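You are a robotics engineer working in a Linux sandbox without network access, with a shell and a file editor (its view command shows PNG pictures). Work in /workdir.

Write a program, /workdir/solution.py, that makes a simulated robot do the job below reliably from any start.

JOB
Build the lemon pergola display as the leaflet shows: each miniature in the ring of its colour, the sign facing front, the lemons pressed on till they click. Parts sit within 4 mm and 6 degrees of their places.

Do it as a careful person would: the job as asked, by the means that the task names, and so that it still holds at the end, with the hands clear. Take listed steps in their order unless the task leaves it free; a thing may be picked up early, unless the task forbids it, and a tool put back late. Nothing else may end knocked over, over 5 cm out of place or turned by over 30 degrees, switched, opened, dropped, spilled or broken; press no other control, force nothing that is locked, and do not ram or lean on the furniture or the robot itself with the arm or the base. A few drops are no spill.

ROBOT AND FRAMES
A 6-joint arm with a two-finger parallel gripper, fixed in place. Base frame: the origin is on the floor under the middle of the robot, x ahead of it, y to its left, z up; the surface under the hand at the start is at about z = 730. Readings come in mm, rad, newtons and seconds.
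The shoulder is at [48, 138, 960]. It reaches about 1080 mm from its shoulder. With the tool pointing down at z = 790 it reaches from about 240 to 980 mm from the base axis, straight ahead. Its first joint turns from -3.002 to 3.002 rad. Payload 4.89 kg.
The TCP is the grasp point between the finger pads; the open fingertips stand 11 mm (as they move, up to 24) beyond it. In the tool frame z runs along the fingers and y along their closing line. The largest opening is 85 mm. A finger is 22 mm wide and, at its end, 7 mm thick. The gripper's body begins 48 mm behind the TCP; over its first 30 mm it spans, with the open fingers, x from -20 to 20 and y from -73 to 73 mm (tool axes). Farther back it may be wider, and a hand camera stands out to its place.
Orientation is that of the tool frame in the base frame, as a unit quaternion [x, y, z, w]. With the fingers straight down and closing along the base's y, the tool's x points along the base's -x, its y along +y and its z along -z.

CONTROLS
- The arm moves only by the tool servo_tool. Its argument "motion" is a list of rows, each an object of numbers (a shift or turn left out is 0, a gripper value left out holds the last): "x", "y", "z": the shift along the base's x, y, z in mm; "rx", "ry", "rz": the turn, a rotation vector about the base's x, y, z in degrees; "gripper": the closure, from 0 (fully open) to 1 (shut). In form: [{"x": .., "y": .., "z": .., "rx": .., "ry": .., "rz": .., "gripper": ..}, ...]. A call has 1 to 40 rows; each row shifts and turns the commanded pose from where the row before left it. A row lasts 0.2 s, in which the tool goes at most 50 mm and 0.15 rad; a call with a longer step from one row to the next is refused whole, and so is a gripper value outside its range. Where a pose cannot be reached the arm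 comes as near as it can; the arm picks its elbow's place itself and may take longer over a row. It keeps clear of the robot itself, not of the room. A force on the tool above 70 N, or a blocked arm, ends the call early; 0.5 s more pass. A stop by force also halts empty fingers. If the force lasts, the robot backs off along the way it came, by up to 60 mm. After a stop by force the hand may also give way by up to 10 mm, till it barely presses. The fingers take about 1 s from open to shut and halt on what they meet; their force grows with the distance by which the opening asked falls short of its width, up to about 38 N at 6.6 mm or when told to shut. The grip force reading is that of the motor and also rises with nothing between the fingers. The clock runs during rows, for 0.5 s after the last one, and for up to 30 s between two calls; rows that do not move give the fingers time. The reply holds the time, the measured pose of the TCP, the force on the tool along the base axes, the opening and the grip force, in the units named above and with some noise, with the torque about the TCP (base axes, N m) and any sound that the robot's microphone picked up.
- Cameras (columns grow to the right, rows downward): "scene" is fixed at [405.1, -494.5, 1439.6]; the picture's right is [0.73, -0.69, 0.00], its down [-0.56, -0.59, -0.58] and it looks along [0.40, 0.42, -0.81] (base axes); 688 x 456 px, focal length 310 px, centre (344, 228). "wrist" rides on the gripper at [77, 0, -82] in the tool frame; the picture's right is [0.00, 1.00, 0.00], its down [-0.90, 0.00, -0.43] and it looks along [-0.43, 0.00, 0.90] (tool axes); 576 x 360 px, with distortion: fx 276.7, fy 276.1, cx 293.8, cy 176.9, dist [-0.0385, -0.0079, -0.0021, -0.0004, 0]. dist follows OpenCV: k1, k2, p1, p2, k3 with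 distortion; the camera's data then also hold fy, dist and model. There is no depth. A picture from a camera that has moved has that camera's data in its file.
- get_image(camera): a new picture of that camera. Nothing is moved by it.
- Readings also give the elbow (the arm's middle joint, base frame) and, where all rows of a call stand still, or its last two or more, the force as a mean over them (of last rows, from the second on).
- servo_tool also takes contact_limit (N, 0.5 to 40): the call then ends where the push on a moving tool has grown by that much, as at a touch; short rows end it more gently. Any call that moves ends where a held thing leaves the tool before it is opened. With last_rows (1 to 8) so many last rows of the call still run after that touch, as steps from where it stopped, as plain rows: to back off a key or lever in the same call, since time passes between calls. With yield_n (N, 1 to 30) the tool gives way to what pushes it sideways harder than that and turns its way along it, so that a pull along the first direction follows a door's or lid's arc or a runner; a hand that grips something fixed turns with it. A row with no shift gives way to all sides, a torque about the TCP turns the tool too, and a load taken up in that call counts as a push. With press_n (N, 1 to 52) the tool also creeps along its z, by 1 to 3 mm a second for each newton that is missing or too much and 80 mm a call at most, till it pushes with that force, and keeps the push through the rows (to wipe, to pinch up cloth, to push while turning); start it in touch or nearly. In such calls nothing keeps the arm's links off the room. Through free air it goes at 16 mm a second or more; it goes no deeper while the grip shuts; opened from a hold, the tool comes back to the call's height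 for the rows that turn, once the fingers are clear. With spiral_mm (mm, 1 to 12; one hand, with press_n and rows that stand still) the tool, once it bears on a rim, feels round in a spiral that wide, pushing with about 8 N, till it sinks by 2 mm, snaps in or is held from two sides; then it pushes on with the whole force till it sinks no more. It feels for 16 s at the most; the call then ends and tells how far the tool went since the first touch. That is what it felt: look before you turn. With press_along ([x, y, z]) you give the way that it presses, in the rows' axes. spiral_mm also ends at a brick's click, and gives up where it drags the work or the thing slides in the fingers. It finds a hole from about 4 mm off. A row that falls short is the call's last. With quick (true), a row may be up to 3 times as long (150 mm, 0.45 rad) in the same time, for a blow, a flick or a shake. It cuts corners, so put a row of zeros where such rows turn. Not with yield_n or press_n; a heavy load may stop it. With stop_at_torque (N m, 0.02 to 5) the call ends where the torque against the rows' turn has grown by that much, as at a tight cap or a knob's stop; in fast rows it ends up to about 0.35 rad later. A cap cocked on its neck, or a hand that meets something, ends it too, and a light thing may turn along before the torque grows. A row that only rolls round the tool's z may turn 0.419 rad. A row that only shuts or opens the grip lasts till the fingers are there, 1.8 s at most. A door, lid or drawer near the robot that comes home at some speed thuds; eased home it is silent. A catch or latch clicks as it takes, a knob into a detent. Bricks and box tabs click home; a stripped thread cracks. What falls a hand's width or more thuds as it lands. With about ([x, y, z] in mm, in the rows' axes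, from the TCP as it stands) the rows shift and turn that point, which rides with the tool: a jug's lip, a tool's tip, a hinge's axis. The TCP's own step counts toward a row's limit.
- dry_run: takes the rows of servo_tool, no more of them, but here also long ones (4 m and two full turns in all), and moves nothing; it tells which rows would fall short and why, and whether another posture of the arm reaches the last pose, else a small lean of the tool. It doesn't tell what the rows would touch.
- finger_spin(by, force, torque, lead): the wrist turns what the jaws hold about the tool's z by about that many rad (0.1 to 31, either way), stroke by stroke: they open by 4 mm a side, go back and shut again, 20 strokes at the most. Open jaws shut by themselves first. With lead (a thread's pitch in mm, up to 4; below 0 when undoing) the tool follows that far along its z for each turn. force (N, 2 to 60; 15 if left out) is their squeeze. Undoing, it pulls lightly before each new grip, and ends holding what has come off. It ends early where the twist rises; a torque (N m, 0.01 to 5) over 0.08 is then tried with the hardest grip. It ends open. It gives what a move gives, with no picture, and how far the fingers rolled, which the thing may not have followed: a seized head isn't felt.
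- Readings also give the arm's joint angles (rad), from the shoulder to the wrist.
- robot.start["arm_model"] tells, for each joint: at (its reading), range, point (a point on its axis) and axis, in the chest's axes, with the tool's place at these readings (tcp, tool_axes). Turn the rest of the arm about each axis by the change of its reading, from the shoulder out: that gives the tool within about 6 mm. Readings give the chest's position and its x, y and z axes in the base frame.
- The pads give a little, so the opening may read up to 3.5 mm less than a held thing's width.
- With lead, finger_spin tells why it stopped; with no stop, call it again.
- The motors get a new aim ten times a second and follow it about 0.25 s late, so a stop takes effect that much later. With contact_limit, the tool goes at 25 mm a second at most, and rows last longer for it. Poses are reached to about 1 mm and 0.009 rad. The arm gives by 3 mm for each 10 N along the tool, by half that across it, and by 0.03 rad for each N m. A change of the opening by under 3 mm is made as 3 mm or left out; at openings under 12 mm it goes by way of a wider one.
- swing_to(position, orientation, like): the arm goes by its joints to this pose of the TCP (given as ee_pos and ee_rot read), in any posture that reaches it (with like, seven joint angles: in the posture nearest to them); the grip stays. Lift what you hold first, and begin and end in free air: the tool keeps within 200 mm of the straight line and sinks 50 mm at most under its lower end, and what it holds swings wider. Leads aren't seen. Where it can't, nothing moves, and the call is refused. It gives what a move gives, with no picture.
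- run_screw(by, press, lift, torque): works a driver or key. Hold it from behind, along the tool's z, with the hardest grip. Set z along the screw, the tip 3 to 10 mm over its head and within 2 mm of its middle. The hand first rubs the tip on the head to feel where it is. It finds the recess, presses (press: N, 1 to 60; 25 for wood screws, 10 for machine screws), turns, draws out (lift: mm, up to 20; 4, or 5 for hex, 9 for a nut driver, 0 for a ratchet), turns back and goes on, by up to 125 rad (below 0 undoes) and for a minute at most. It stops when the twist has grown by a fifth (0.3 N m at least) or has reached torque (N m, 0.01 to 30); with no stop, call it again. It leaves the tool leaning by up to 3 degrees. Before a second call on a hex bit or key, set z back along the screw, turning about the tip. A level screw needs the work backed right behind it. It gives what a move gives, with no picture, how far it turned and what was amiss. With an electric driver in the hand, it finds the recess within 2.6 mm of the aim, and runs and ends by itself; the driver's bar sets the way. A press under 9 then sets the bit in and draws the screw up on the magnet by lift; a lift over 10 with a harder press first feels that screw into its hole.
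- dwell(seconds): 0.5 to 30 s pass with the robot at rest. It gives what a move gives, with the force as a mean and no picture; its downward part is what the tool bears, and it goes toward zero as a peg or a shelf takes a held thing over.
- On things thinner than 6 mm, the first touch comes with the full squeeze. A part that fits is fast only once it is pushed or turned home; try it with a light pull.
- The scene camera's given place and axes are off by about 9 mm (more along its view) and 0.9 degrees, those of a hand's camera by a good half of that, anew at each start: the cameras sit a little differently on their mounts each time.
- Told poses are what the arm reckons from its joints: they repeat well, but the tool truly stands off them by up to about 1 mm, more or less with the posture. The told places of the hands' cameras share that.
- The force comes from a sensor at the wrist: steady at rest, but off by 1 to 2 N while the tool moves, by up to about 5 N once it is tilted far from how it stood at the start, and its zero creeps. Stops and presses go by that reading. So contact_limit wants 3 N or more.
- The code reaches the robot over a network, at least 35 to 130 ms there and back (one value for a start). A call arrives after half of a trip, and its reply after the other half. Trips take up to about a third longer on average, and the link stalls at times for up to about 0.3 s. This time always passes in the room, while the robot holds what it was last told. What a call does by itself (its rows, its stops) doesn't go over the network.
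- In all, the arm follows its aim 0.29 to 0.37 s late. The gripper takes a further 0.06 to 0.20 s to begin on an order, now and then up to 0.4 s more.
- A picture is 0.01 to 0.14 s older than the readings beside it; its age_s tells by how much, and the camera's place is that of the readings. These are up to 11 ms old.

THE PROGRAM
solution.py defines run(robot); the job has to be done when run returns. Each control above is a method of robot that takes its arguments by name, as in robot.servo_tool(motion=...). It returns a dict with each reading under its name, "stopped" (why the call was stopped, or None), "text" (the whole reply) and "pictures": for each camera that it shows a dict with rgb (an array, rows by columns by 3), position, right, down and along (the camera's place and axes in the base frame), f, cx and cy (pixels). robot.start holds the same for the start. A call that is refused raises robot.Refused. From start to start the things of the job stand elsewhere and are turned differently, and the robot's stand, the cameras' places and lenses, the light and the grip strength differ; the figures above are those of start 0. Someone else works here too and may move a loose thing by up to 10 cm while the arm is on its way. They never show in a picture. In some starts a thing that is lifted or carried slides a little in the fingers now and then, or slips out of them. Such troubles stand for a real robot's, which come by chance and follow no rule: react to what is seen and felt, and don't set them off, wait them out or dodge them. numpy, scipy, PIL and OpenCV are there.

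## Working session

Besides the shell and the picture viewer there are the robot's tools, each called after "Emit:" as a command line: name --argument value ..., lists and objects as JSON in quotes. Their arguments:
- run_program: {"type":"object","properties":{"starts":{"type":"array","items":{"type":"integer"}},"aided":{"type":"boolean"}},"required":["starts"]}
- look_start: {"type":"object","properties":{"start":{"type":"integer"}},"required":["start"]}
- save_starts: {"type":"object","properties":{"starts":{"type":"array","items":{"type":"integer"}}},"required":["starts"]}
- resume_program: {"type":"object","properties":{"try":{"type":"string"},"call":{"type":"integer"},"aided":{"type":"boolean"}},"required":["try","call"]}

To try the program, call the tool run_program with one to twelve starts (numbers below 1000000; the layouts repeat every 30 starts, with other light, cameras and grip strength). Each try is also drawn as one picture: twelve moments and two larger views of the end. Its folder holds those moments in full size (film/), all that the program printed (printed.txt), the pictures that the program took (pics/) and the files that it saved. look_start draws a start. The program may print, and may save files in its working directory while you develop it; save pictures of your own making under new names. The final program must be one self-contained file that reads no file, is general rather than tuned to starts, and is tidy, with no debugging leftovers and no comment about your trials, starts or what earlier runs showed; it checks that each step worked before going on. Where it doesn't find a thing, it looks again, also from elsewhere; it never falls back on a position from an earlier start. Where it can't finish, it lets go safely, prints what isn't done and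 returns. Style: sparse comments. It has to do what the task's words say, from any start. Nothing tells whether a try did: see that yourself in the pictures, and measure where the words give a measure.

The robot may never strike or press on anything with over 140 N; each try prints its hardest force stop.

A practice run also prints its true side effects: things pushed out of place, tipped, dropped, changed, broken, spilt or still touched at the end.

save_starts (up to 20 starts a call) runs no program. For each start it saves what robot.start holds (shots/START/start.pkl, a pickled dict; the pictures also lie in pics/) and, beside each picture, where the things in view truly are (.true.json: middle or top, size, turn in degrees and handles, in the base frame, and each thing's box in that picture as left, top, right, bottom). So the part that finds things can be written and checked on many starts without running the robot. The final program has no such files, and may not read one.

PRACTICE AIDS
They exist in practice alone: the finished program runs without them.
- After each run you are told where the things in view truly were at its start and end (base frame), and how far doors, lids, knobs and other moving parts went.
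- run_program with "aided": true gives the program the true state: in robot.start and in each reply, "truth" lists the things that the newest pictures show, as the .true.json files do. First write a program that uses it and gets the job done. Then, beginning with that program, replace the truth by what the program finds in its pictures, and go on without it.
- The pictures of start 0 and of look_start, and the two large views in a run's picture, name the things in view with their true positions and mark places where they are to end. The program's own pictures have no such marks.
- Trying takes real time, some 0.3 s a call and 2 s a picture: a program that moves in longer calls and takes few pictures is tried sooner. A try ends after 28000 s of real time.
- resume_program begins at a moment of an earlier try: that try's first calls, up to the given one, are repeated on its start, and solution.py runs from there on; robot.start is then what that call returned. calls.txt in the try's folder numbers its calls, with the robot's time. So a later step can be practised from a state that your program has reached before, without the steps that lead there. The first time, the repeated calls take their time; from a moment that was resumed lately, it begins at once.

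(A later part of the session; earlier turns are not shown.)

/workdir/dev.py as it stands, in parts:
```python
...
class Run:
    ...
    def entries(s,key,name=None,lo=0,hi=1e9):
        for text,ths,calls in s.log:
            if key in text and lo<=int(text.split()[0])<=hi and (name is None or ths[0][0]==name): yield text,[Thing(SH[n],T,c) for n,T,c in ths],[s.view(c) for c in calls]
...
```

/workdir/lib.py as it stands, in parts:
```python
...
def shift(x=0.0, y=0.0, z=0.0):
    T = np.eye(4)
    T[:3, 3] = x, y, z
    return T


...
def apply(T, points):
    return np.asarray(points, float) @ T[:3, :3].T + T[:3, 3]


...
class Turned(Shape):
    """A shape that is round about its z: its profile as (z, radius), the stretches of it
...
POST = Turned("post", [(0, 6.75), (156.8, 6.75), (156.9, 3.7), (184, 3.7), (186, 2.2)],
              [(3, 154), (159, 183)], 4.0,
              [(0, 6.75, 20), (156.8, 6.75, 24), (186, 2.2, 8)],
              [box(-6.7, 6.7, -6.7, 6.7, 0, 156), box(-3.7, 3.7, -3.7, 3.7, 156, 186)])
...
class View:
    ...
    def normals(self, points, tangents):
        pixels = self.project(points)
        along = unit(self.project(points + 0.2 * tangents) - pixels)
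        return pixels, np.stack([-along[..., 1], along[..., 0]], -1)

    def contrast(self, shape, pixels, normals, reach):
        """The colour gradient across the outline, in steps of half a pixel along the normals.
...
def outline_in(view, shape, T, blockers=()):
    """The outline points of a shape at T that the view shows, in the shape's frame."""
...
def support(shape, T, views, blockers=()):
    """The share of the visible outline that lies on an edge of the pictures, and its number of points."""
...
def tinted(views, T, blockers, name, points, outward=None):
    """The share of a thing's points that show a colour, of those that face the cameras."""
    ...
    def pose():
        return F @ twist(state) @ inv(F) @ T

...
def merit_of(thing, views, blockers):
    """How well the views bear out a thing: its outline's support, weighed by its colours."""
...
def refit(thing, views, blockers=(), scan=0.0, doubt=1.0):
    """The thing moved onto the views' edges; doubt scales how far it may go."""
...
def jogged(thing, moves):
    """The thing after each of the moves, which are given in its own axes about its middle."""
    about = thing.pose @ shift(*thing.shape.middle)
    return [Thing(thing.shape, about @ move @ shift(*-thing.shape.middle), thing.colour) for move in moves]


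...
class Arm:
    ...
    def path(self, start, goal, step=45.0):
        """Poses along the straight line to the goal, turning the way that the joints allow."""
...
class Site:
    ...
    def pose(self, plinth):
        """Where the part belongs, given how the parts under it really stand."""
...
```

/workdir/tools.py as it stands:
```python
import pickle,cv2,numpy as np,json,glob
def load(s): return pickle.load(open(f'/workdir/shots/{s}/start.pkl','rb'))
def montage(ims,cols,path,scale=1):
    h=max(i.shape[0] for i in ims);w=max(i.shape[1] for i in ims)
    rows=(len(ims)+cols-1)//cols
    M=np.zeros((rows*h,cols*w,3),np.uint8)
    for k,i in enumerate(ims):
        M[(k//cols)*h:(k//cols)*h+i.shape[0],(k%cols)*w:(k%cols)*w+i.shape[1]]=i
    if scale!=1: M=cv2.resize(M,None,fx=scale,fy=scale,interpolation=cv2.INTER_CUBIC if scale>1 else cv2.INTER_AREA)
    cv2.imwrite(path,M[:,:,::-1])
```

```bash
cd /workdir && cat src/d_find.py; cat t48.py; python3 t48.py 061_start8 "[('inspect',786,0),('inspect',786,1),('inspect',1252,0),('inspect',1252,1)]"
```

```text
# ---------------------------------------------------------------- finding things

class Thing:
    """A shape at a pose; miniatures also have a colour."""

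    def __init__(self, shape, pose, colour=None):
        self.shape, self.pose, self.colour = shape, pose, colour

    @property
    def kind(self):
        return self.shape, self.colour

    @property
    def boxes(self):
        return moved(self.pose, self.shape.boxes)

    @property
    def middle(self):
        return apply(self.pose, self.shape.middle)

    def __str__(self):
        return f"{self.colour} {self.shape.name}" if self.colour else self.shape.name


def boxes_of(things):
    return [b for thing in things for b in thing.boxes]


class Ground:
    """A grid over a rectangle of the table, on which pictures are laid out flat."""

    def __init__(self, low, high, step):
        self.step, self.pixels = step, {}
        self.xy = np.stack(np.meshgrid(*[np.arange(a, b, step) for a, b in zip(low, high)], indexing="ij"), -1)
        self.knots = cv2.resize(self.xy, (self.xy.shape[1] // 4, self.xy.shape[0] // 4))

    def flat(self, view, image, z):
        if (view, z) not in self.pixels:
            points = np.dstack([self.knots, np.full(self.knots.shape[:2], z)])
            self.pixels[view, z] = view.project(points).astype(np.float32)
        return sample(image, cv2.resize(self.pixels[view, z], self.xy.shape[1::-1]))

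    def blend(self, views, image_of, z, sharpness=4, least=1e-6):
        """The mean of the views' images on the plane at z; near and steep views count most."""
        total, weight = 0, least
        for view in views:
            height = view.eye[2] - z
            w = (300 * height / (((self.xy - view.eye[:2]) ** 2).sum(2) + height ** 2)) ** sharpness
            w = (w * self.flat(view, view.free, z)).astype(np.float32)[..., None]
            total, weight = total + w * np.atleast_3d(self.flat(view, image_of(view), z)), weight + w
        return np.squeeze(total / weight)

    def votes(self, views, tint, z):
        return self.blend(views, lambda view: view.tint(tint), z, 1, 0.3) / 255

    def disc(self, outer, inner=-1.0):
        n = int(outer / self.step) + 1
        r = np.hypot(*np.mgrid[-n:n + 1, -n:n + 1]) * self.step
        kernel = ((r <= outer) & (r > inner)).astype(np.float32)
        return kernel / kernel.sum()

    def peaks(self, merit, apart, count, least):
        tops = np.argwhere((merit == ndimage.maximum_filter(merit, int(2 * apart / self.step) + 1)) & (merit > least))
        return sorted(map(tuple, tops), key=lambda top: -merit[top])[:count]

    def spots(self, image, radius, count, least, z):
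        """The places of round bright spots."""
        merit = (cv2.filter2D(image, -1, self.disc(radius))
                 - 0.5 * cv2.filter2D(image, -1, self.disc(2.8 * radius, 2 * radius)))
        return [shift(*self.xy[top], z) for top in self.peaks(merit, 1.2 * radius, count, least)]

    def match(self, marks, yaws, z):
        """The pose at which a pattern of marks, given as (image, place, weight), is brightest."""
        best = (-np.inf, None)
        for yaw in yaws:
            R = turn(Z, yaw)
            merit = sum(weight * np.roll(image, -np.rint(R[:2, :2] @ p / self.step).astype(int), (0, 1))
                        for image, p, weight in marks)
            if merit.max() > best[0]:
                best = merit.max(), shift(*self.xy[np.unravel_index(merit.argmax(), merit.shape)], z) @ R
        return best[1]

    def patches(self, image, inner, outer, yaws, count, apart, z):
        """The poses at which the rectangle inner is brighter than the rest of the rectangle outer."""
        n = int(np.hypot(*np.abs(outer).reshape(2, 2).max(1)) / self.step) + 2
        grid = np.moveaxis(np.mgrid[-n:n + 1, -n:n + 1], 0, -1) * self.step
        best, best_yaw = np.zeros(image.shape), np.zeros(image.shape)
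        for yaw in yaws:
            x, y = np.moveaxis(grid @ turn(Z, yaw)[:2, :2], -1, 0)
            a, b = (np.clip(np.min([x - r[0], r[1] - x, y - r[2], r[3] - y], 0) / self.step + 0.5, 0, 1)
                    for r in (inner, outer))
            merit = cv2.filter2D(image.astype(np.float32), -1, a / a.sum() - (b - a) / (b - a).sum())
            best_yaw[merit > best] = yaw
            best = np.maximum(best, merit)
        return [shift(*self.xy[top], z) @ turn(Z, best_yaw[top]) for top in self.peaks(best, apart, count, 1e-3)]


def nearest_views(views, shape, T, count=4, blockers=()):
    points = apply(T, shape.skin[::len(shape.skin) // 30 + 1])
    merits = [view.sees(points, blockers).mean() / norm(view.eye - points.mean(0)) for view in views]
    return [views[k] for k in np.argsort(merits)[::-1][:count] if merits[k] > 0]


def find_plinth(view, z):
    """The plinth's pose in one view, from its row of rings, its holes and its slot."""
    ground = Ground(view.eye[:2] - [350, 600], view.eye[:2] + [600, 600], 2.0)
    pale = ground.flat(view, view.smooth.min(2), z)
    shown = cv2.erode(ground.flat(view, view.free, z), np.ones((5, 5)))

    def darker(inner, outer):
        return np.clip(cv2.filter2D(pale, -1, outer) / (cv2.filter2D(pale, -1, inner) + 5) - 1, -0.3, 0.6) * shown

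    ring = np.minimum(darker(ground.disc(20.6, 16), ground.disc(27, 22)), darker(ground.disc(20.6, 16), ground.disc(12)))
    spot = darker(ground.disc(5), ground.disc(14, 9))
    ring, spot = cv2.dilate(ring, np.ones((3, 3))), cv2.dilate(spot, np.ones((5, 5)))
    marks = [(ring, p, 2) for p in RINGS] + [(spot, p, 1) for p in HOLES]
    marks += [(spot, (x, SLOT_Y), 1) for x in (-50, -25, 0, 25, 50)]
    return fit(PLINTH, ground.match(marks, range(0, 360, 3), z), [view], (6, 6, 6, 0.01, 0.01, 0.05), scan=8)


def find_plinth_again(views, plinth, blockers):
    """The pose of a plinth that may have been shifted, with parts on it; blockers are given in its frame."""
    ground = Ground(plinth[:2, 3] - 330, plinth[:2, 3] + 330, 3.0)
    pale, yaw = ground.blend(views, lambda view: view.log.min(2), plinth[2, 3]), round(heading(plinth[:, 0]))
    seeds = ground.patches(pale, (-130, 130, -80, 80), (-145, 145, -95, 95), range(yaw - 44, yaw + 45, 2), 3, 20, plinth[2, 3])
    fits = [fit(PLINTH, T, nearest_views(views, PLINTH, T), (8, 8, 0.3, 0, 0, 0.04), 10, moved(T, blockers))
            for T in [plinth] + seeds]
    T, merit = max(fits, key=lambda f: f[1])
    if merit < 0.4:
        raise Trouble("the plinth is not to be seen")
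    return T


def find_table(views, ground, image, near, z):
    """The table, from its front and side edges in the image of the ground."""
    across, along = (norm(np.gradient(image, axis=k), axis=2) for k in (0, 1))
    x = ground.xy[:, 0, 0]
    front = x[(np.quantile(across[:, 70:-70], 0.3, axis=1) * (x < near[0])).argmax()]
    sides = np.quantile(along[(x > front + 10) & (x < front + 400)], 0.3, axis=0)
    middle = ground.xy[0, (sides[:-300] + sides[300:]).argmax() + 150, 1]
    return Thing(TABLE, fit(TABLE, shift(front, middle, z), views, (6, 6, 0.1, 0, 0, 0.01), scan=8)[0])


def guess_leaflet(views, ground, where, z):
    """The leaflet's rough pose within a region of the ground, from its two lower rows of drawings."""
    marks = []
    for _, y, height in apply(SLANT, [42 * Z, 128 * Z]):
        pale = ground.blend(views, lambda view: view.log[..., 2], z + height)
        ink = cv2.morphologyEx(pale, cv2.MORPH_BLACKHAT, (ground.disc(48) > 0).astype(np.uint8))
        ink = np.minimum(cv2.filter2D(np.minimum(ink, 0.6), -1, ground.disc(12)), 0.35) * where
        marks += [(ink, (x + dx, y), 1) for x in (-135, 0, 135) for dx in (-12, 12)]
        marks += [(ink, (x, y), -1) for x in (-195, -185, -80, -55, 60, 198)]
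    return ground.match(marks, range(-130, -49, 2), z)


def find_fixtures(views, near, z, earlier=()):
    """The table, the leaflet and the two trays, for the bench around the point near."""
    ground = Ground(near[:2] - [400, 800], near[:2] + [520, 800], 4.0)
    image = ground.blend(views, lambda view: view.log, z)
    table = earlier[0] if earlier else find_table(views, ground, image, near, z)
    front, middle = table.pose[:2, 3]
    top = (ground.xy[..., 0] > front) & (np.abs(ground.xy[..., 1] - middle) < 595)
    back = top & (ground.xy[..., 0] > front + 300) & (norm(ground.xy - near[:2], axis=2) > 160)

    def best(shape, seeds):
        seeds = [(T, 28, 0) for T in seeds] + [(thing.pose, 0, 0.15) for thing in earlier if thing.shape is shape]
        fits = [(*fit(shape, T, nearest_views(views, shape, T), (14, 14, 0.1, 0, 0, 0.04), scan), trust)
                for T, scan, trust in seeds]
        T, merit, _ = max(fits, key=lambda f: f[1] + f[2], default=(None, 0, 0))
        if merit < 0.3:
            raise Trouble(f"the {shape.name} is not to be seen")
        return Thing(shape, T)

    pages = [guess_leaflet(views, ground, back, z)]
    pages += [pages[0] @ turn(Z, a) for a in (-6, -3, 3, 6)]
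    warm = image[..., 0] - image[..., 2]
    boards = ground.patches(top * np.clip(warm - np.median(warm[top]), 0, 0.25), (-142, 142, -148, 148),
                            (-165, 165, -170, 170), range(0, 180, 5), 3, 120, z)
    boards = [T @ turn(Z, a) for T in boards for a in range(0, 360, 90)]
    return table, best(LEAFLET, pages), best(RACK_TRAY, boards), best(RAIL_TRAY, boards)


def resting(shape, place, R, boxes, steepest=0.3):
    """The pose of a shape turned by R with its middle over place, let down onto the boxes along place's x."""
    points = apply(R, shape.skin - shape.middle)
    along = np.linspace(-0.9, 0.9, 41) * points[:, 0].max() * (0.3 if shape is LEMON else 1)
    levels = np.arange(-1, 45, 2.0)
    probes = apply(place, [(x, 0, z) for x in along for z in levels])
    heights = ((distances(boxes, probes) < 0).reshape(len(along), -1) * (levels + 1)).max(1)
    slopes = np.linspace(-steepest, steepest, 61) * (shape is not LEMON)
    centres = (heights - slopes[:, None] * along).max(1)
    k = (centres + np.abs(slopes)).argmin()
    return place @ shift(z=centres[k] - points[:, 2].min()) @ turn(Y, -np.degrees(slopes[k])) @ R @ shift(*-shape.middle)


def merit_of(thing, views, blockers):
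    """How well the views bear out a thing: its outline's support, weighed by its colours."""
    shape, T = thing.shape, thing.pose
    bonus = sum(weight * tinted(views, T, blockers, *mark) for weight, *mark in shape.marks)
    patches = [SIGN_BACK, PRINTED_LEMONS] if shape is SIGN and prone(thing) else [(shape.tint or thing.colour, shape.core)]
    colour = max(tinted(views, T, blockers, *patch) for patch in patches)
    return (support(shape, T, views, blockers)[0] + bonus) * np.clip(2 * colour - 0.5, 0.1, 1)


def merit_needed(thing, fixtures):
    """The least merit of a true find. The floor, the trays' rails and the things at the back look like parts, too."""
    shape, inland = thing.shape, thing.middle[0] - fixtures[0].pose[0, 3]
    needed = shape.likely + np.interp(inland - 12 * (shape is SIGN), (-6, -2, 8, 440, 560), (1, 0.1, 0, 0, 0.2))
    if shape is RAFTER and (distances(fixtures[3].boxes[1:], apply(thing.pose, shape.core)) < 16).mean() > 0.7:
        needed += 0.2
    return needed + 0.12 * (shape is SIGN and prone(thing))


def prone(thing):
    return thing.shape not in (BEAM, RAFTER) and thing.pose[2, 2] < 0.9


def refit(thing, views, blockers=(), scan=0.0, doubt=1.0):
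    """The thing moved onto the views' edges; doubt scales how far it may go."""
    shape = thing.shape
    if prone(thing):
        slack = np.r_[6, 6, 6, 0.15, 0.1, 0.1 * (shape is SIGN)] * doubt
    else:
        slack = np.r_[6, 6, 2 if shape is SIGN else 6, shape.wobble] * doubt
    T = fit(shape, thing.pose, views, slack, scan, blockers, placed(thing.pose, thing.middle))[0]
    return Thing(shape, T, thing.colour)


def jogged(thing, moves):
    """The thing after each of the moves, which are given in its own axes about its middle."""
    about = thing.pose @ shift(*thing.shape.middle)
    return [Thing(thing.shape, about @ move @ shift(*-thing.shape.middle), thing.colour) for move in moves]


def identify(guesses, views, blockers, scan, thorough=False):
    """The best of several guesses at one thing, fitted, and its merit."""
    def best_of(things):
        return max(things, key=lambda thing: merit_of(thing, views, blockers))

    def bettered(thing, moves, reach=0.0):
        return best_of([thing] + [refit(other, views, blockers, reach) for other in jogged(thing, moves)])

    best = best_of(refit(guess, views, blockers, scan) for guess in guesses)
    shape = best.shape
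    if thorough:
        best = best_of([best] + [refit(guess, views, blockers, 3.0) for guess in (guesses[0], best_of(guesses))])
    if shape is SIGN or (thorough and (isinstance(shape, Block) or (shape is POST and prone(best)))):
        # Long parallel edges are easily taken for one another.
        along, up = (Z, X) if shape is POST else (X, Z)
        if thorough:
            slid = best_of(jogged(best, [shift(*d * along) for d in range(-60, 61, 2)]))
            best = best_of([refit(slid, views, blockers), best])
        best = bettered(best, [shift(*y * Y + z * up) for y in range(-8, 9, 4) for z in (-7, -2, 2, 7)])
    best = bettered(best, shape.flips, 3.0)
    if shape is SIGN:
        both = jogged(best, [np.eye(4), turn(Y, 180)])
        leaves = [tinted(views, thing.pose, blockers, *PRINTED_LEAVES) for thing in both]
        best = both[int(leaves[1] > leaves[0] + 0.3)]
    if thorough and shape is LEMON:
        # A lemon may lean on an edge at any angle.
        for size in (25, 10):
            best = bettered(best, [turn(X, a) @ turn(Y, b) for a, b in product((-size, 0, size), repeat=2)], 4.0)
    return best, merit_of(best, views, blockers)


def ways_to_rest(shape, place, boxes):
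    """The poses in which a lemon or a flat-faced part may lie at a place."""
    if shape is LEMON:
        return [place @ shift(z=TRAY_HEIGHT)] + [resting(shape, place @ turn(Z, yaw), turn(Y, 90), boxes)
                                                 for yaw in range(0, 360, 30)]
    rolls = {BEAM: (0, 30, -30), RAFTER: (0, 90), SIGN: (90, 72, 108, -90, -72, -108)}.get(shape, ())
    turns = [turn(X, roll) for roll in rolls] + [turn(Z, 180) @ turn(X, roll) for roll in rolls if roll < -45]
    poses = [resting(shape, place, R, boxes, steepest) for R in turns for steepest in (0.02, 0.3)]
    return poses[::2] + [T for level, T in zip(poses[::2], poses[1::2]) if angle(T[:3, 0], level[:3, 0]) > 2]


def guesses_for(shape, colour, ground, views, fixtures, plinth, raised):
    """Where parts of a kind may be: for each spot, the ways in which one could rest there.

    raised is how far above the usual heights to look.
    """
    table_z, boxes = fixtures[0].pose[2, 3], boxes_of([*fixtures[2:], plinth])
    z, upright, lying = table_z + raised, np.eye(4), turn(Y, 90)

    def bars(tint, length, width):
        ridges = []
        for height in (12, 28 - raised / 2):
            dark = -ground.blend(views, lambda view: view.log[..., 2], z + height)
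            ridge = cv2.morphologyEx(dark, cv2.MORPH_TOPHAT, (ground.disc(22) > 0).astype(np.uint8))
            ridges.append(np.minimum(ridge, 0.8) * ground.votes(views, tint, z + height))
        x, y = length / 2, width / 2 + raised / 7
        seeds = ground.patches(np.sqrt(np.mean(ridges, 0)), (-x, x, -y, y), (-x - 30, x + 30, -y - 4, y + 4),
                               range(0, 180, 2), 16, 8, table_z)
        # Two bars side by side make a single ridge.
        return seeds + [T @ shift(y=aside) for T in seeds[:8] for aside in (-12, 12) if not raised]

    def spots(tint, heights, radius, count, least):
        return ground.spots(np.min([ground.votes(views, tint, z + h) for h in heights], 0), radius, count, least, table_z)

    if shape is BOTTLE:
        for T in spots(colour, [106], 7, 2, 0.3):
            yield [resting(shape, T, upright, boxes)]
        for T in spots(colour, [19], 7, 3, 0.4):
            yield [resting(shape, T @ turn(Z, yaw) @ shift(x=-44), lying, boxes) for yaw in range(0, 360, 15)]
    elif shape is POST:
        for T in spots("dark", [55, 100, 145], 5, 7, 0.2):
            yield [T @ shift(z=TRAY_HEIGHT)]
        for T in bars("brown", 156, 14):
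            yield [resting(shape, T @ turn(Z, yaw) @ shift(x=15), lying, boxes) for yaw in (0, 180)]
    elif shape is LEMON:
        for T in spots("yellow", [21], 12, 9, 0.3):
            yield ways_to_rest(shape, T, boxes)
    elif shape is SIGN:
        yield [fixtures[3].pose @ T for T in IN_HOLDER]
        for T in ground.patches(ground.votes(views, "clay", z + 46), (-65, 65, -3, 3), (-85, 85, -9, 9),
                                range(0, 180, 3), 3, 10, table_z):
            yield [resting(shape, T, upright, boxes)]
        for tint in ("clay", "white"):
            for T in ground.patches(ground.votes(views, tint, z + 10), (-62, 62, -19, 19), (-75, 75, -31, 31),
                                    range(0, 180, 4), 3, 25, table_z):
                yield ways_to_rest(shape, T, boxes)
    else:
        for T in bars(shape.tint, shape.size[0], 22 if shape is BEAM else 17):
            yield ways_to_rest(shape, T, boxes)


def overlaps(thing, boxes):
    """Whether a thing stands in the boxes by more than the doubt in its place."""
    core = apply(thing.pose, thing.shape.middle + 0.6 * (thing.shape.skin - thing.shape.middle))
    return (distances(boxes, core) < (-4 if thing.shape is SIGN and prone(thing) else 0)).mean() > 0.08


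def find_parts(wanted, views, fixtures, built, earlier=(), misses=()):
    """Looks for the wanted parts, given as (shape, colour); gives those that it finds.

    earlier: where parts were seen before; misses: finds that a near look did not bear out.
    """
    def refuted(thing):
        return sum(t.shape is thing.shape and norm(t.middle - thing.middle) < 15 for t in misses)

    def guesses():
        yield from ((thing.kind, [thing.pose]) for thing in earlier)
        for kind, raised in product(dict.fromkeys(wanted), (0, 22)):
            if sought[kind]:
                yield from ((kind, poses) for poses in guesses_for(*kind, ground, views, fixtures, built[0], raised))

    table = fixtures[0].pose[:3, 3]
    ground = Ground(table[:2] - [30, 600], table[:2] + [640, 600], 2.0)
    sought, known, trays = Counter(wanted), boxes_of(built), boxes_of(fixtures[2:])
    candidates = [(-0.05, thing) for thing in earlier if not refuted(thing)]
    for (shape, colour), poses in guesses():
        if sought[shape, colour] and distances(known, apply(poses[0], shape.middle)[None])[0] > 1:
            near = nearest_views(views, shape, poses[0], 4, known)
            thing, merit = identify([Thing(shape, T, colour) for T in poses], near, known + trays, 9.0)
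            margin = merit - merit_needed(thing, fixtures)
            thing.merit = merit  # DEV
            if margin > -0.08:
                candidates.append((margin - 0.15 * refuted(thing), thing))
            if margin > 0.2 and not refuted(thing) and not overlaps(thing, known + boxes_of(fixtures)):
                known = known + thing.boxes
                sought[shape, colour] -= 1
    found, sought = [], Counter(wanted)
    for _, thing in sorted(candidates, key=lambda c: -c[0]):
        if sought[thing.kind] and not overlaps(thing, boxes_of([*fixtures, *built, *found])):
            found.append(thing)
            sought[thing.kind] -= 1
    return found
from dev import *
import sys
r=Run(sys.argv[1]);tiles=[]
for key,c,k in eval(sys.argv[2]):
    for text,ths,vs in r.entries(key,None,c,c):
        im=draw(vs[k],[(t.shape,t.pose) for t in ths[:1]],1).copy();cv2.putText(im,f'{key} {c}',(5,20),0,.6,(255,0,255),2);tiles.append(im)
if len(tiles)%2: tiles.append(tiles[0]*0)
cv2.imwrite('tmp/a.png',np.vstack([np.hstack(tiles[i:i+2]) for i in range(0,len(tiles),2)])[...,::-1]);print('ok')
ok
```

View /workdir/tmp/a.png

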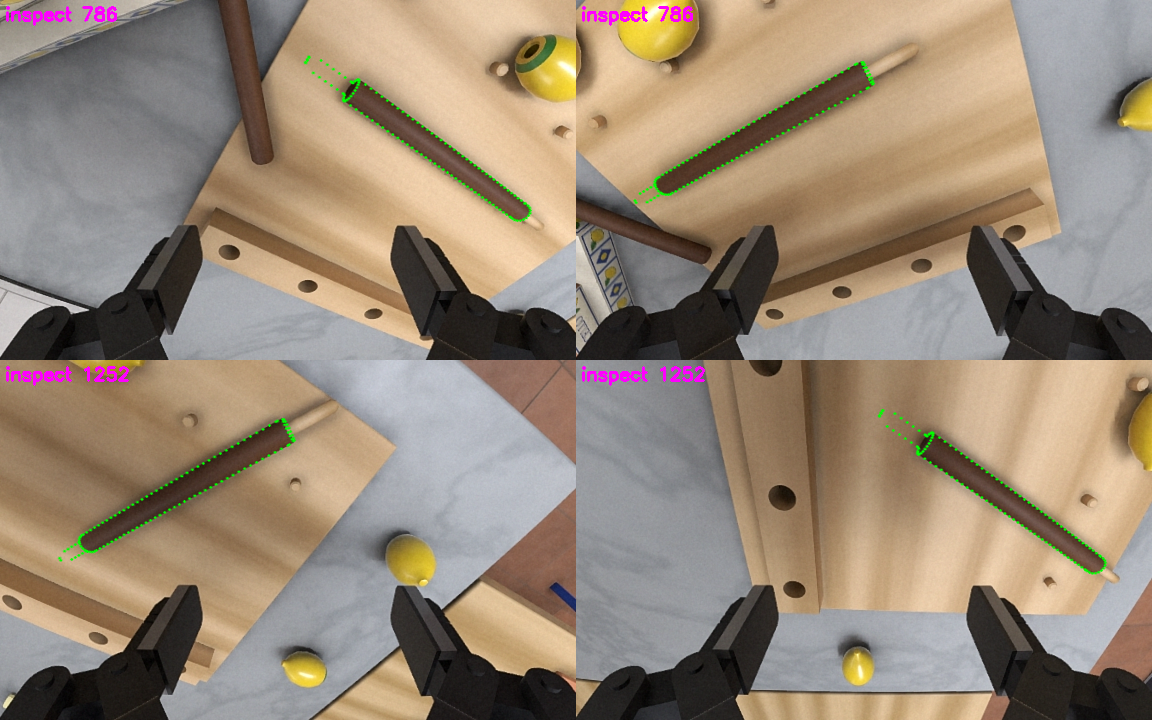

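```bash
cd /workdir && cat src/c_view.py
```

```text
# ---------------------------------------------------------------- pictures

# hue, its spread, range of saturation, range of brightness (the plinth's top is 1)
TINTS = {"yellow": (54, 13, (0.42, 9), (0.3, 9)), "orange": (23, 10, (0.54, 9), (0.55, 9)),
         "green": (115, 40, (0.3, 9), (0.1, 9)), "blue": (220, 25, (0.38, 9), (0.3, 9)),
         "red": (354, 13, (0.4, 9), (0.35, 9)), "dark": (20, 18, (0.3, 9), (0.02, 0.45)),
         "brown": (19, 13, (0.3, 9), (0.02, 0.83)), "oak": (28, 11, (0.36, 9), (0.1, 1.1)),
         "pine": (33, 8, (0.24, 0.58), (0.35, 9)), "clay": (14, 12, (0.28, 9), (0.2, 9)),
         "pale": (0, 999, (-1, 0.24), (0.3, 9)), "white": (0, 999, (-1, 0.2), (0.78, 9))}
COLOURS = ("yellow", "orange", "green", "blue", "red")


class View:
    """A picture of the hand camera, with the tool's pose and the opening when it was taken."""

    def __init__(self, picture, tool, opening, mount, white):
        self.rgb = picture["rgb"]
        axes = np.array([picture["right"], picture["down"], picture["along"]]).T
        self.told = placed(twist(np.r_[0, 0, 0, Rotation.from_matrix(axes).as_rotvec()]), picture["position"])
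        self.tool, self.opening = tool, opening
        self.focal = np.array([picture["f"], picture.get("fy", picture["f"])])
        self.centre = np.array([picture["cx"], picture["cy"]]) - 0.5
        self.dist = np.array(picture.get("dist", np.zeros(5)), float)
        self.size = np.array(self.rgb.shape[1::-1])
        self.fingers = moved(tool, hand_boxes(round(opening))[:12])
        self.smooth = cv2.GaussianBlur(self.rgb.astype(np.float32), (0, 0), 0.7)
        self.smooth *= 128 / max(np.median(self.smooth), 40)
        self.twin = None
        self.adjust(mount, white)

    def adjust(self, mount, white=None):
        if white is not None:
            balanced = cv2.GaussianBlur((self.rgb / white).astype(np.float32), (0, 0), 0.7)
            self.hsv, self.log, self.tints = cv2.cvtColor(balanced, cv2.COLOR_RGB2HSV), np.log(balanced + 0.04), {}
            self.chroma = balanced @ np.float32([[-325, -160], [600, 160], [-275, 0]])
        self.pose = self.told @ mount
        self.eye = self.pose[:3, 3]

    def moved_to(self, tool):
        """The same camera at another pose of the tool, to tell what it would see."""
        other = copy.copy(self)
        other.pose = tool @ inv(self.tool) @ self.pose
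        other.eye, other.fingers = other.pose[:3, 3], moved(tool, hand_boxes(85)[:12])
        return other

    def project(self, points):
        c = (points - self.eye) @ self.pose[:3, :3]
        depth = np.maximum(c[..., 2], 1.0)
        x, y = c[..., 0] / depth, c[..., 1] / depth
        r = np.minimum(x * x + y * y, 2.5)
        k1, k2, p1, p2, k3 = self.dist
        gain = 1 + r * (k1 + r * (k2 + r * k3))
        bent = np.stack([x * gain + 2 * p1 * x * y + p2 * (r + 2 * x * x),
                         y * gain + 2 * p2 * x * y + p1 * (r + 2 * y * y)], -1)
        return bent * self.focal + self.centre

    def rays(self, pixels):
        flat = (np.asarray(pixels, float).reshape(-1, 1, 2) - self.centre) / self.focal
        return np.c_[cv2.undistortPoints(flat, np.eye(3), self.dist)[:, 0], np.ones(len(flat))] @ self.pose[:3, :3].T

    def on_plane(self, pixels, z):
        rays = self.rays(pixels)
        return self.eye + rays * ((z - self.eye[2]) / np.minimum(rays[:, 2], -0.05))[:, None]

    def inside(self, pixels, margin=4):
        return ((pixels > margin) & (pixels < self.size - 1 - margin)).all(-1)

    def sees(self, points, blockers=()):
        return self.inside(self.project(points)) & ~hidden(self.fingers + list(blockers), points, self.eye, 1.0)

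    @cached_property
    def free(self):
        """1 where the picture shows the room, 0 where it shows the fingers."""
        mask = np.ones(self.size[::-1], np.float32)
        for finger in self.fingers:
            corners = np.clip(self.project(skin([(finger[0], finger[1] + 1)], 999)), -2000, 2000)
            cv2.fillConvexPoly(mask, cv2.convexHull(corners.astype(np.int32)), 0)
        return cv2.erode(mask, np.ones((5, 5)), borderValue=0)

    def tint(self, name):
        """How well each pixel matches a named colour, from 0 to 255."""
        if name not in self.tints:
            hue, spread, saturation, value = TINTS[name]
            h, s, v = np.moveaxis(self.hsv, 2, 0)
            margins = [(spread - np.abs((h - hue + 180) % 360 - 180)) / 5, (s - saturation[0]) / 0.1,
                       (saturation[1] - s) / 0.1, (v - value[0]) / 0.06, (value[1] - v) / 0.1]
            self.tints[name] = np.uint8(255 * np.clip(np.min(margins, 0) + 0.5, 0, 1))
        return self.tints[name]

    def normals(self, points, tangents):
        pixels = self.project(points)
        along = unit(self.project(points + 0.2 * tangents) - pixels)
        return pixels, np.stack([-along[..., 1], along[..., 0]], -1)

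    def contrast(self, shape, pixels, normals, reach):
        """The colour gradient across the outline, in steps of half a pixel along the normals.

        With a twin picture, only edges count that both show at the same pixels.
        """
        steps = np.arange(-reach - 1, reach + 1.1, 0.5)
        across = pixels[:, None] + steps[:, None] * normals[:, None]
        along = normals[:, None, ::-1] * [1, -1]
        image = self.chroma if shape is LEMON else self.smooth
        colours = sum(sample(image, across + s * along, cv2.INTER_CUBIC) for s in (-1, 0, 1)) / 3
        gradient = norm(colours[:, 2:] - colours[:, :-2], axis=2)
        if self.twin:
            gradient = np.minimum(gradient, self.twin.contrast(shape, pixels, normals, reach)[1])
        return steps[1:-1], gradient

    def edges(self, shape, points, tangents, reach):
        """The picture's edge next to each outline point: pixel, normal and weight."""
        pixels, normals = self.normals(points, tangents)
        steps, g = self.contrast(shape, pixels, normals, reach)
        peaks = (g[:, 1:-1] >= g[:, :-2]) & (g[:, 1:-1] > g[:, 2:])
        merit = peaks * np.sqrt(g[:, 1:-1]) * np.exp(-0.7 * (steps[1:-1] / reach) ** 2)
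        rows, best = np.arange(len(points)), merit.argmax(1) + 1
        a, b, c = g[rows, best - 1], g[rows, best], g[rows, best + 1]
        offset = steps[best] + np.clip(0.25 * (a - c) / np.minimum(a - 2 * b + c, -1e-6), -0.5, 0.5)
        return pixels + offset[:, None] * normals, normals, peaks.any(1) * b ** 2 / (b ** 2 + 100)


def sample(image, pixels, how=cv2.INTER_LINEAR):
    pixels = np.clip(pixels, -9, 9999).astype(np.float32)
    return cv2.remap(image, pixels[..., 0], pixels[..., 1], how)


def outline_in(view, shape, T, blockers=()):
    """The outline points of a shape at T that the view shows, in the shape's frame."""
    points, tangents = shape.outline(apply(inv(T), view.eye))
    if not len(points):
        return points, tangents
    ray = unit(apply(inv(T), view.eye) - points)
    seen = view.sees(apply(T, points), blockers) & (np.abs((ray * tangents).sum(1)) < 0.97)
    return points[seen], tangents[seen]


def calibrate(views, T, mount):
    """The camera's true seat on its mount and the plinth's pose, from views of the plinth."""
    x = np.r_[mount[:3, 3], rotvec(mount), T[:3, 3], np.radians(heading(T[:, 0]))]

    def unpack(x):
        for view in views:
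            view.adjust(twist(x[:6]))
        return twist(np.r_[x[6:9], 0, 0, x[9]])

    def misfit(x):
        T = unpack(x)
        errors = [((view.project(apply(T, points)) - pixels) * normals).sum(1) * weights
                  for view, points, pixels, normals, weights in matches]
        return np.concatenate(errors + [x[:3] / 8, x[3:6] / 0.015])

    unpack(x)
    own = [fit(PLINTH, T, [view], (8, 8, 8, 0.02, 0.02, 0.05), scan=12)[0] for view in views]
    for reach in (2, 1.5, 1.5):
        matches = []
        for view, S in zip(views, own):
            points, tangents = outline_in(view, PLINTH, S)
            matches.append((view, points, *view.edges(PLINTH, apply(S, points), tangents @ S[:3, :3].T, reach)))
        if reach == 2:
            x = least_squares(misfit, x, loss="soft_l1", x_scale="jac").x
        x = least_squares(misfit, x, loss="cauchy", f_scale=0.3, x_scale="jac").x
        own = [unpack(x)] * len(views)
    return twist(x[:6]), own[0]


def support(shape, T, views, blockers=()):
    """The share of the visible outline that lies on an edge of the pictures, and its number of points."""
    hits = []
    for view in views:
        points, tangents = outline_in(view, shape, T, blockers)
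        if len(points):
            found, _, weights = view.edges(shape, apply(T, points), tangents @ T[:3, :3].T, 2)
            hits.append(weights * np.exp(-((found - view.project(apply(T, points))) ** 2).sum(1) / 1.5))
    hits = np.concatenate(hits + [np.zeros(0)])
    return hits.sum() / (len(hits) + 3), len(hits)


def tinted(views, T, blockers, name, points, outward=None):
    """The share of a thing's points that show a colour, of those that face the cameras."""
    points, values = apply(T, points), [np.zeros(0)]
    for view in views:
        seen = view.sees(points, blockers)
        if outward is not None:
            seen &= (unit(view.eye - points) @ T[:3, :3] * outward).sum(1) > 0.1
        values.append(sample(view.tint(name), view.project(points)[None])[0][seen])
    values = np.concatenate(values)
    return values.mean() / 255 if len(values) else 0.0


def motion_of(view, points, centre, normals):
    """How far each point's picture moves along its normal for a small shift and turn about the centre."""
    pixels = view.project(points)
    by_shift = np.stack([((view.project(points + 0.1 * e) - pixels) * normals).sum(1) for e in (X, Y, Z)], 1) / 0.1
    return np.c_[by_shift, np.cross(points - centre, by_shift)]


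def fit(shape, T, views, slack, scan=0.0, blockers=(), frame=None):
    """Moves a shape from T onto the pictures' edges; gives the pose and its support.

    slack is the doubt in T as three shifts and three turns (rad) in the given frame, by default
    the base's axes at the shape's origin. With scan, so many mm around T are searched first.
    """
    F = shift(*T[:3, 3]) if frame is None else frame
    axes, slack = F[:3, :3], np.maximum(slack, 1e-5)
    to_base = np.kron(np.eye(2), axes)
    state = np.zeros(6)

    def pose():
        return F @ twist(state) @ inv(F) @ T

    def outlines():
        S = pose()
        for view in views:
            points, tangents = outline_in(view, shape, S, blockers)
            if len(points):
                yield view, apply(S, points), tangents @ S[:3, :3].T

    if scan:
        steps, tables = [], []
        for view, points, tangents in outlines():
            pixels, normals = view.normals(points, tangents)
            steps.append(motion_of(view, points, F[:3, 3], normals) @ to_base)
            g = view.contrast(shape, pixels, normals, 40)[1]
            g = ndimage.maximum_filter1d(g / (g + 15), 3, axis=1)
            tables.append(g - ndimage.uniform_filter1d(g, 21, axis=1))
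        if steps:
            steps, tables = np.vstack(steps), np.vstack(tables)
            rows, rng = np.arange(len(steps)), np.random.default_rng(0)
            spread = slack * scan / slack[:3].max()
            pool = np.zeros((1, 6))
            for width, count in ((1, 4000), (0.3, 1500), (0.1, 800)):
                trials = pool[rng.integers(len(pool), size=count)] + rng.uniform(-1, 1, (count, 6)) * spread * width
                pool = np.vstack([pool, trials])
                cells = np.clip(np.rint(2 * pool @ steps.T + 81), 0, tables.shape[1] - 1).astype(int)
                merit = tables[rows, cells].mean(1) - 0.002 * ((pool / spread) ** 2).sum(1)
                pool = pool[np.argsort(-merit)[:12]]
            state = pool[0]
    for reach in (3, 2.5, 2, 1.5, 1.5):
        rows, errors, weights = [], [], []
        for view, points, tangents in outlines():
            found, normals, weight = view.edges(shape, points, tangents, reach)
            rows.append(motion_of(view, points, apply(F, state[:3]), normals) @ to_base)
            errors.append(((found - view.project(points)) * normals).sum(1))
            weights.append(weight)
        if not rows:
            return T, 0.0
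        J, errors, weights = np.vstack(rows), np.concatenate(errors), np.concatenate(weights)
        step = np.zeros(6)
        for _ in range(4):
            w = weights / (1 + ((errors - J @ step) / (reach / 3)) ** 2)
            step = np.linalg.solve(J.T @ (w[:, None] * J) + np.diag(slack ** -2.0),
                                   J.T @ (w * errors) - state / slack ** 2)
        state = state + step
    return pose(), support(shape, pose(), views, blockers)[0]
```

```bash
cd /workdir && cat > t81.py <<'E'
from dev import *
import sys,re,os
PIN = Turned("pin", [(0, 3.7), (27.2, 3.7), (29.2, 2.2)], [(4, 28)], 2.0, [(29.2, 2.2, 8)], [])
def pin(t,vs):
    T=t.pose@shift(z=156.8);g=[]
    for v in vs:
        P,A=outline_in(v,PIN,T)
        if len(P):
            px,n=v.normals(apply(T,P),A@T[:3,:3].T);g.append(v.contrast(PIN,px,n,1.5)[1].max(1))
    g=np.concatenate(g)
    return support(PIN,T,vs)[0],np.median(g),g.mean(),tinted(vs,t.pose,[],*POST.marks[0][1:]),merit_of(t,vs,[])
for d in sorted(glob.glob('runs/0[2-6]*')):
    if not os.path.exists(d+'/log.txt') or not glob.glob(d+'/pics/*'): continue
    L=[l for l in open(d+'/log.txt') if 'inspect post' in l and float(l.split('tilt')[1].split()[0])>30]
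    if not L: continue
    r=Run(d)
    for l in L[:8]:
        c=int(l.split()[0])
        for text,ths,vs in r.entries('inspect','post',c,c):
            a=ths[0];b=refit(jogged(a,POST.flips)[0],vs,[],3.0)
            print(d[5:],c,np.round(pin(a,vs),2),np.round(pin(b,vs),2))
E
python3 t81.py
```

```text
047_start28 506 [ 0.44 18.39 21.35  0.8   0.81] [0.04 2.79 3.01 0.   0.64]
047_start28 540 [ 0.42 18.5  21.57  0.83  0.82] [0.03 2.42 2.63 0.   0.61]
047_start28 575 [0.04 4.43 4.98 0.83 0.04] [0.15 5.82 6.92 1.   0.05]
047_start28 603 [ 0.38  8.11 18.75  0.87  0.25] [0.1  4.82 6.17 0.99 0.24]
047_start56 255 [ 0.13  4.33 11.5   0.58  0.3 ] [0.02 1.77 5.11 0.97 0.44]
050_start32 256 [ 0.05  3.82 12.63  0.9   0.37] [0.01 1.87 1.8  0.   0.26]
052_start39 319 [ 0.14  3.82 19.34  0.92  0.33] [0.15 2.32 8.48 1.   0.43]
052_start39 343 [0.03 2.16 3.12 1.   0.12] [ 0.28 26.34 22.28  0.    0.06]
061_start1 352 [0.09 3.91 4.23 0.14 0.45] [0.12 5.36 8.02 0.98 0.59]
061_start27 389 [0.08 3.78 4.47 0.89 0.37] [ 0.17  4.18 11.14  0.34  0.36]
061_start8 751 [0.07 3.55 5.38 0.95 0.66] [ 0.29 21.32 21.36  0.46  0.6 ]
061_start8 786 [0.07 3.59 6.15 0.98 0.73] [ 0.34 21.05 22.24  0.62  0.68]
061_start8 936 [0.05 3.47 5.3  0.97 0.78] [ 0.34 21.27 23.33  0.63  0.72]
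061_start8 1083 [0.07 3.11 5.29 0.95 0.73] [ 0.33 20.74 22.13  0.61  0.68]
061_start8 1233 [0.06 2.99 6.76 0.93 0.85] [ 0.33 20.03 22.13  0.67  0.76]
061_start8 1252 [0.07 3.1  4.62 0.93 0.71] [ 0.32 23.48 22.86  0.6   0.68]
061_start8 1399 [0.08 2.81 5.48 0.86 0.82] [ 0.35 23.67 23.37  0.7   0.76]
061_start8 1546 [0.06 2.67 5.46 0.86 0.82] [ 0.34 24.13 22.64  0.71  0.77]
```

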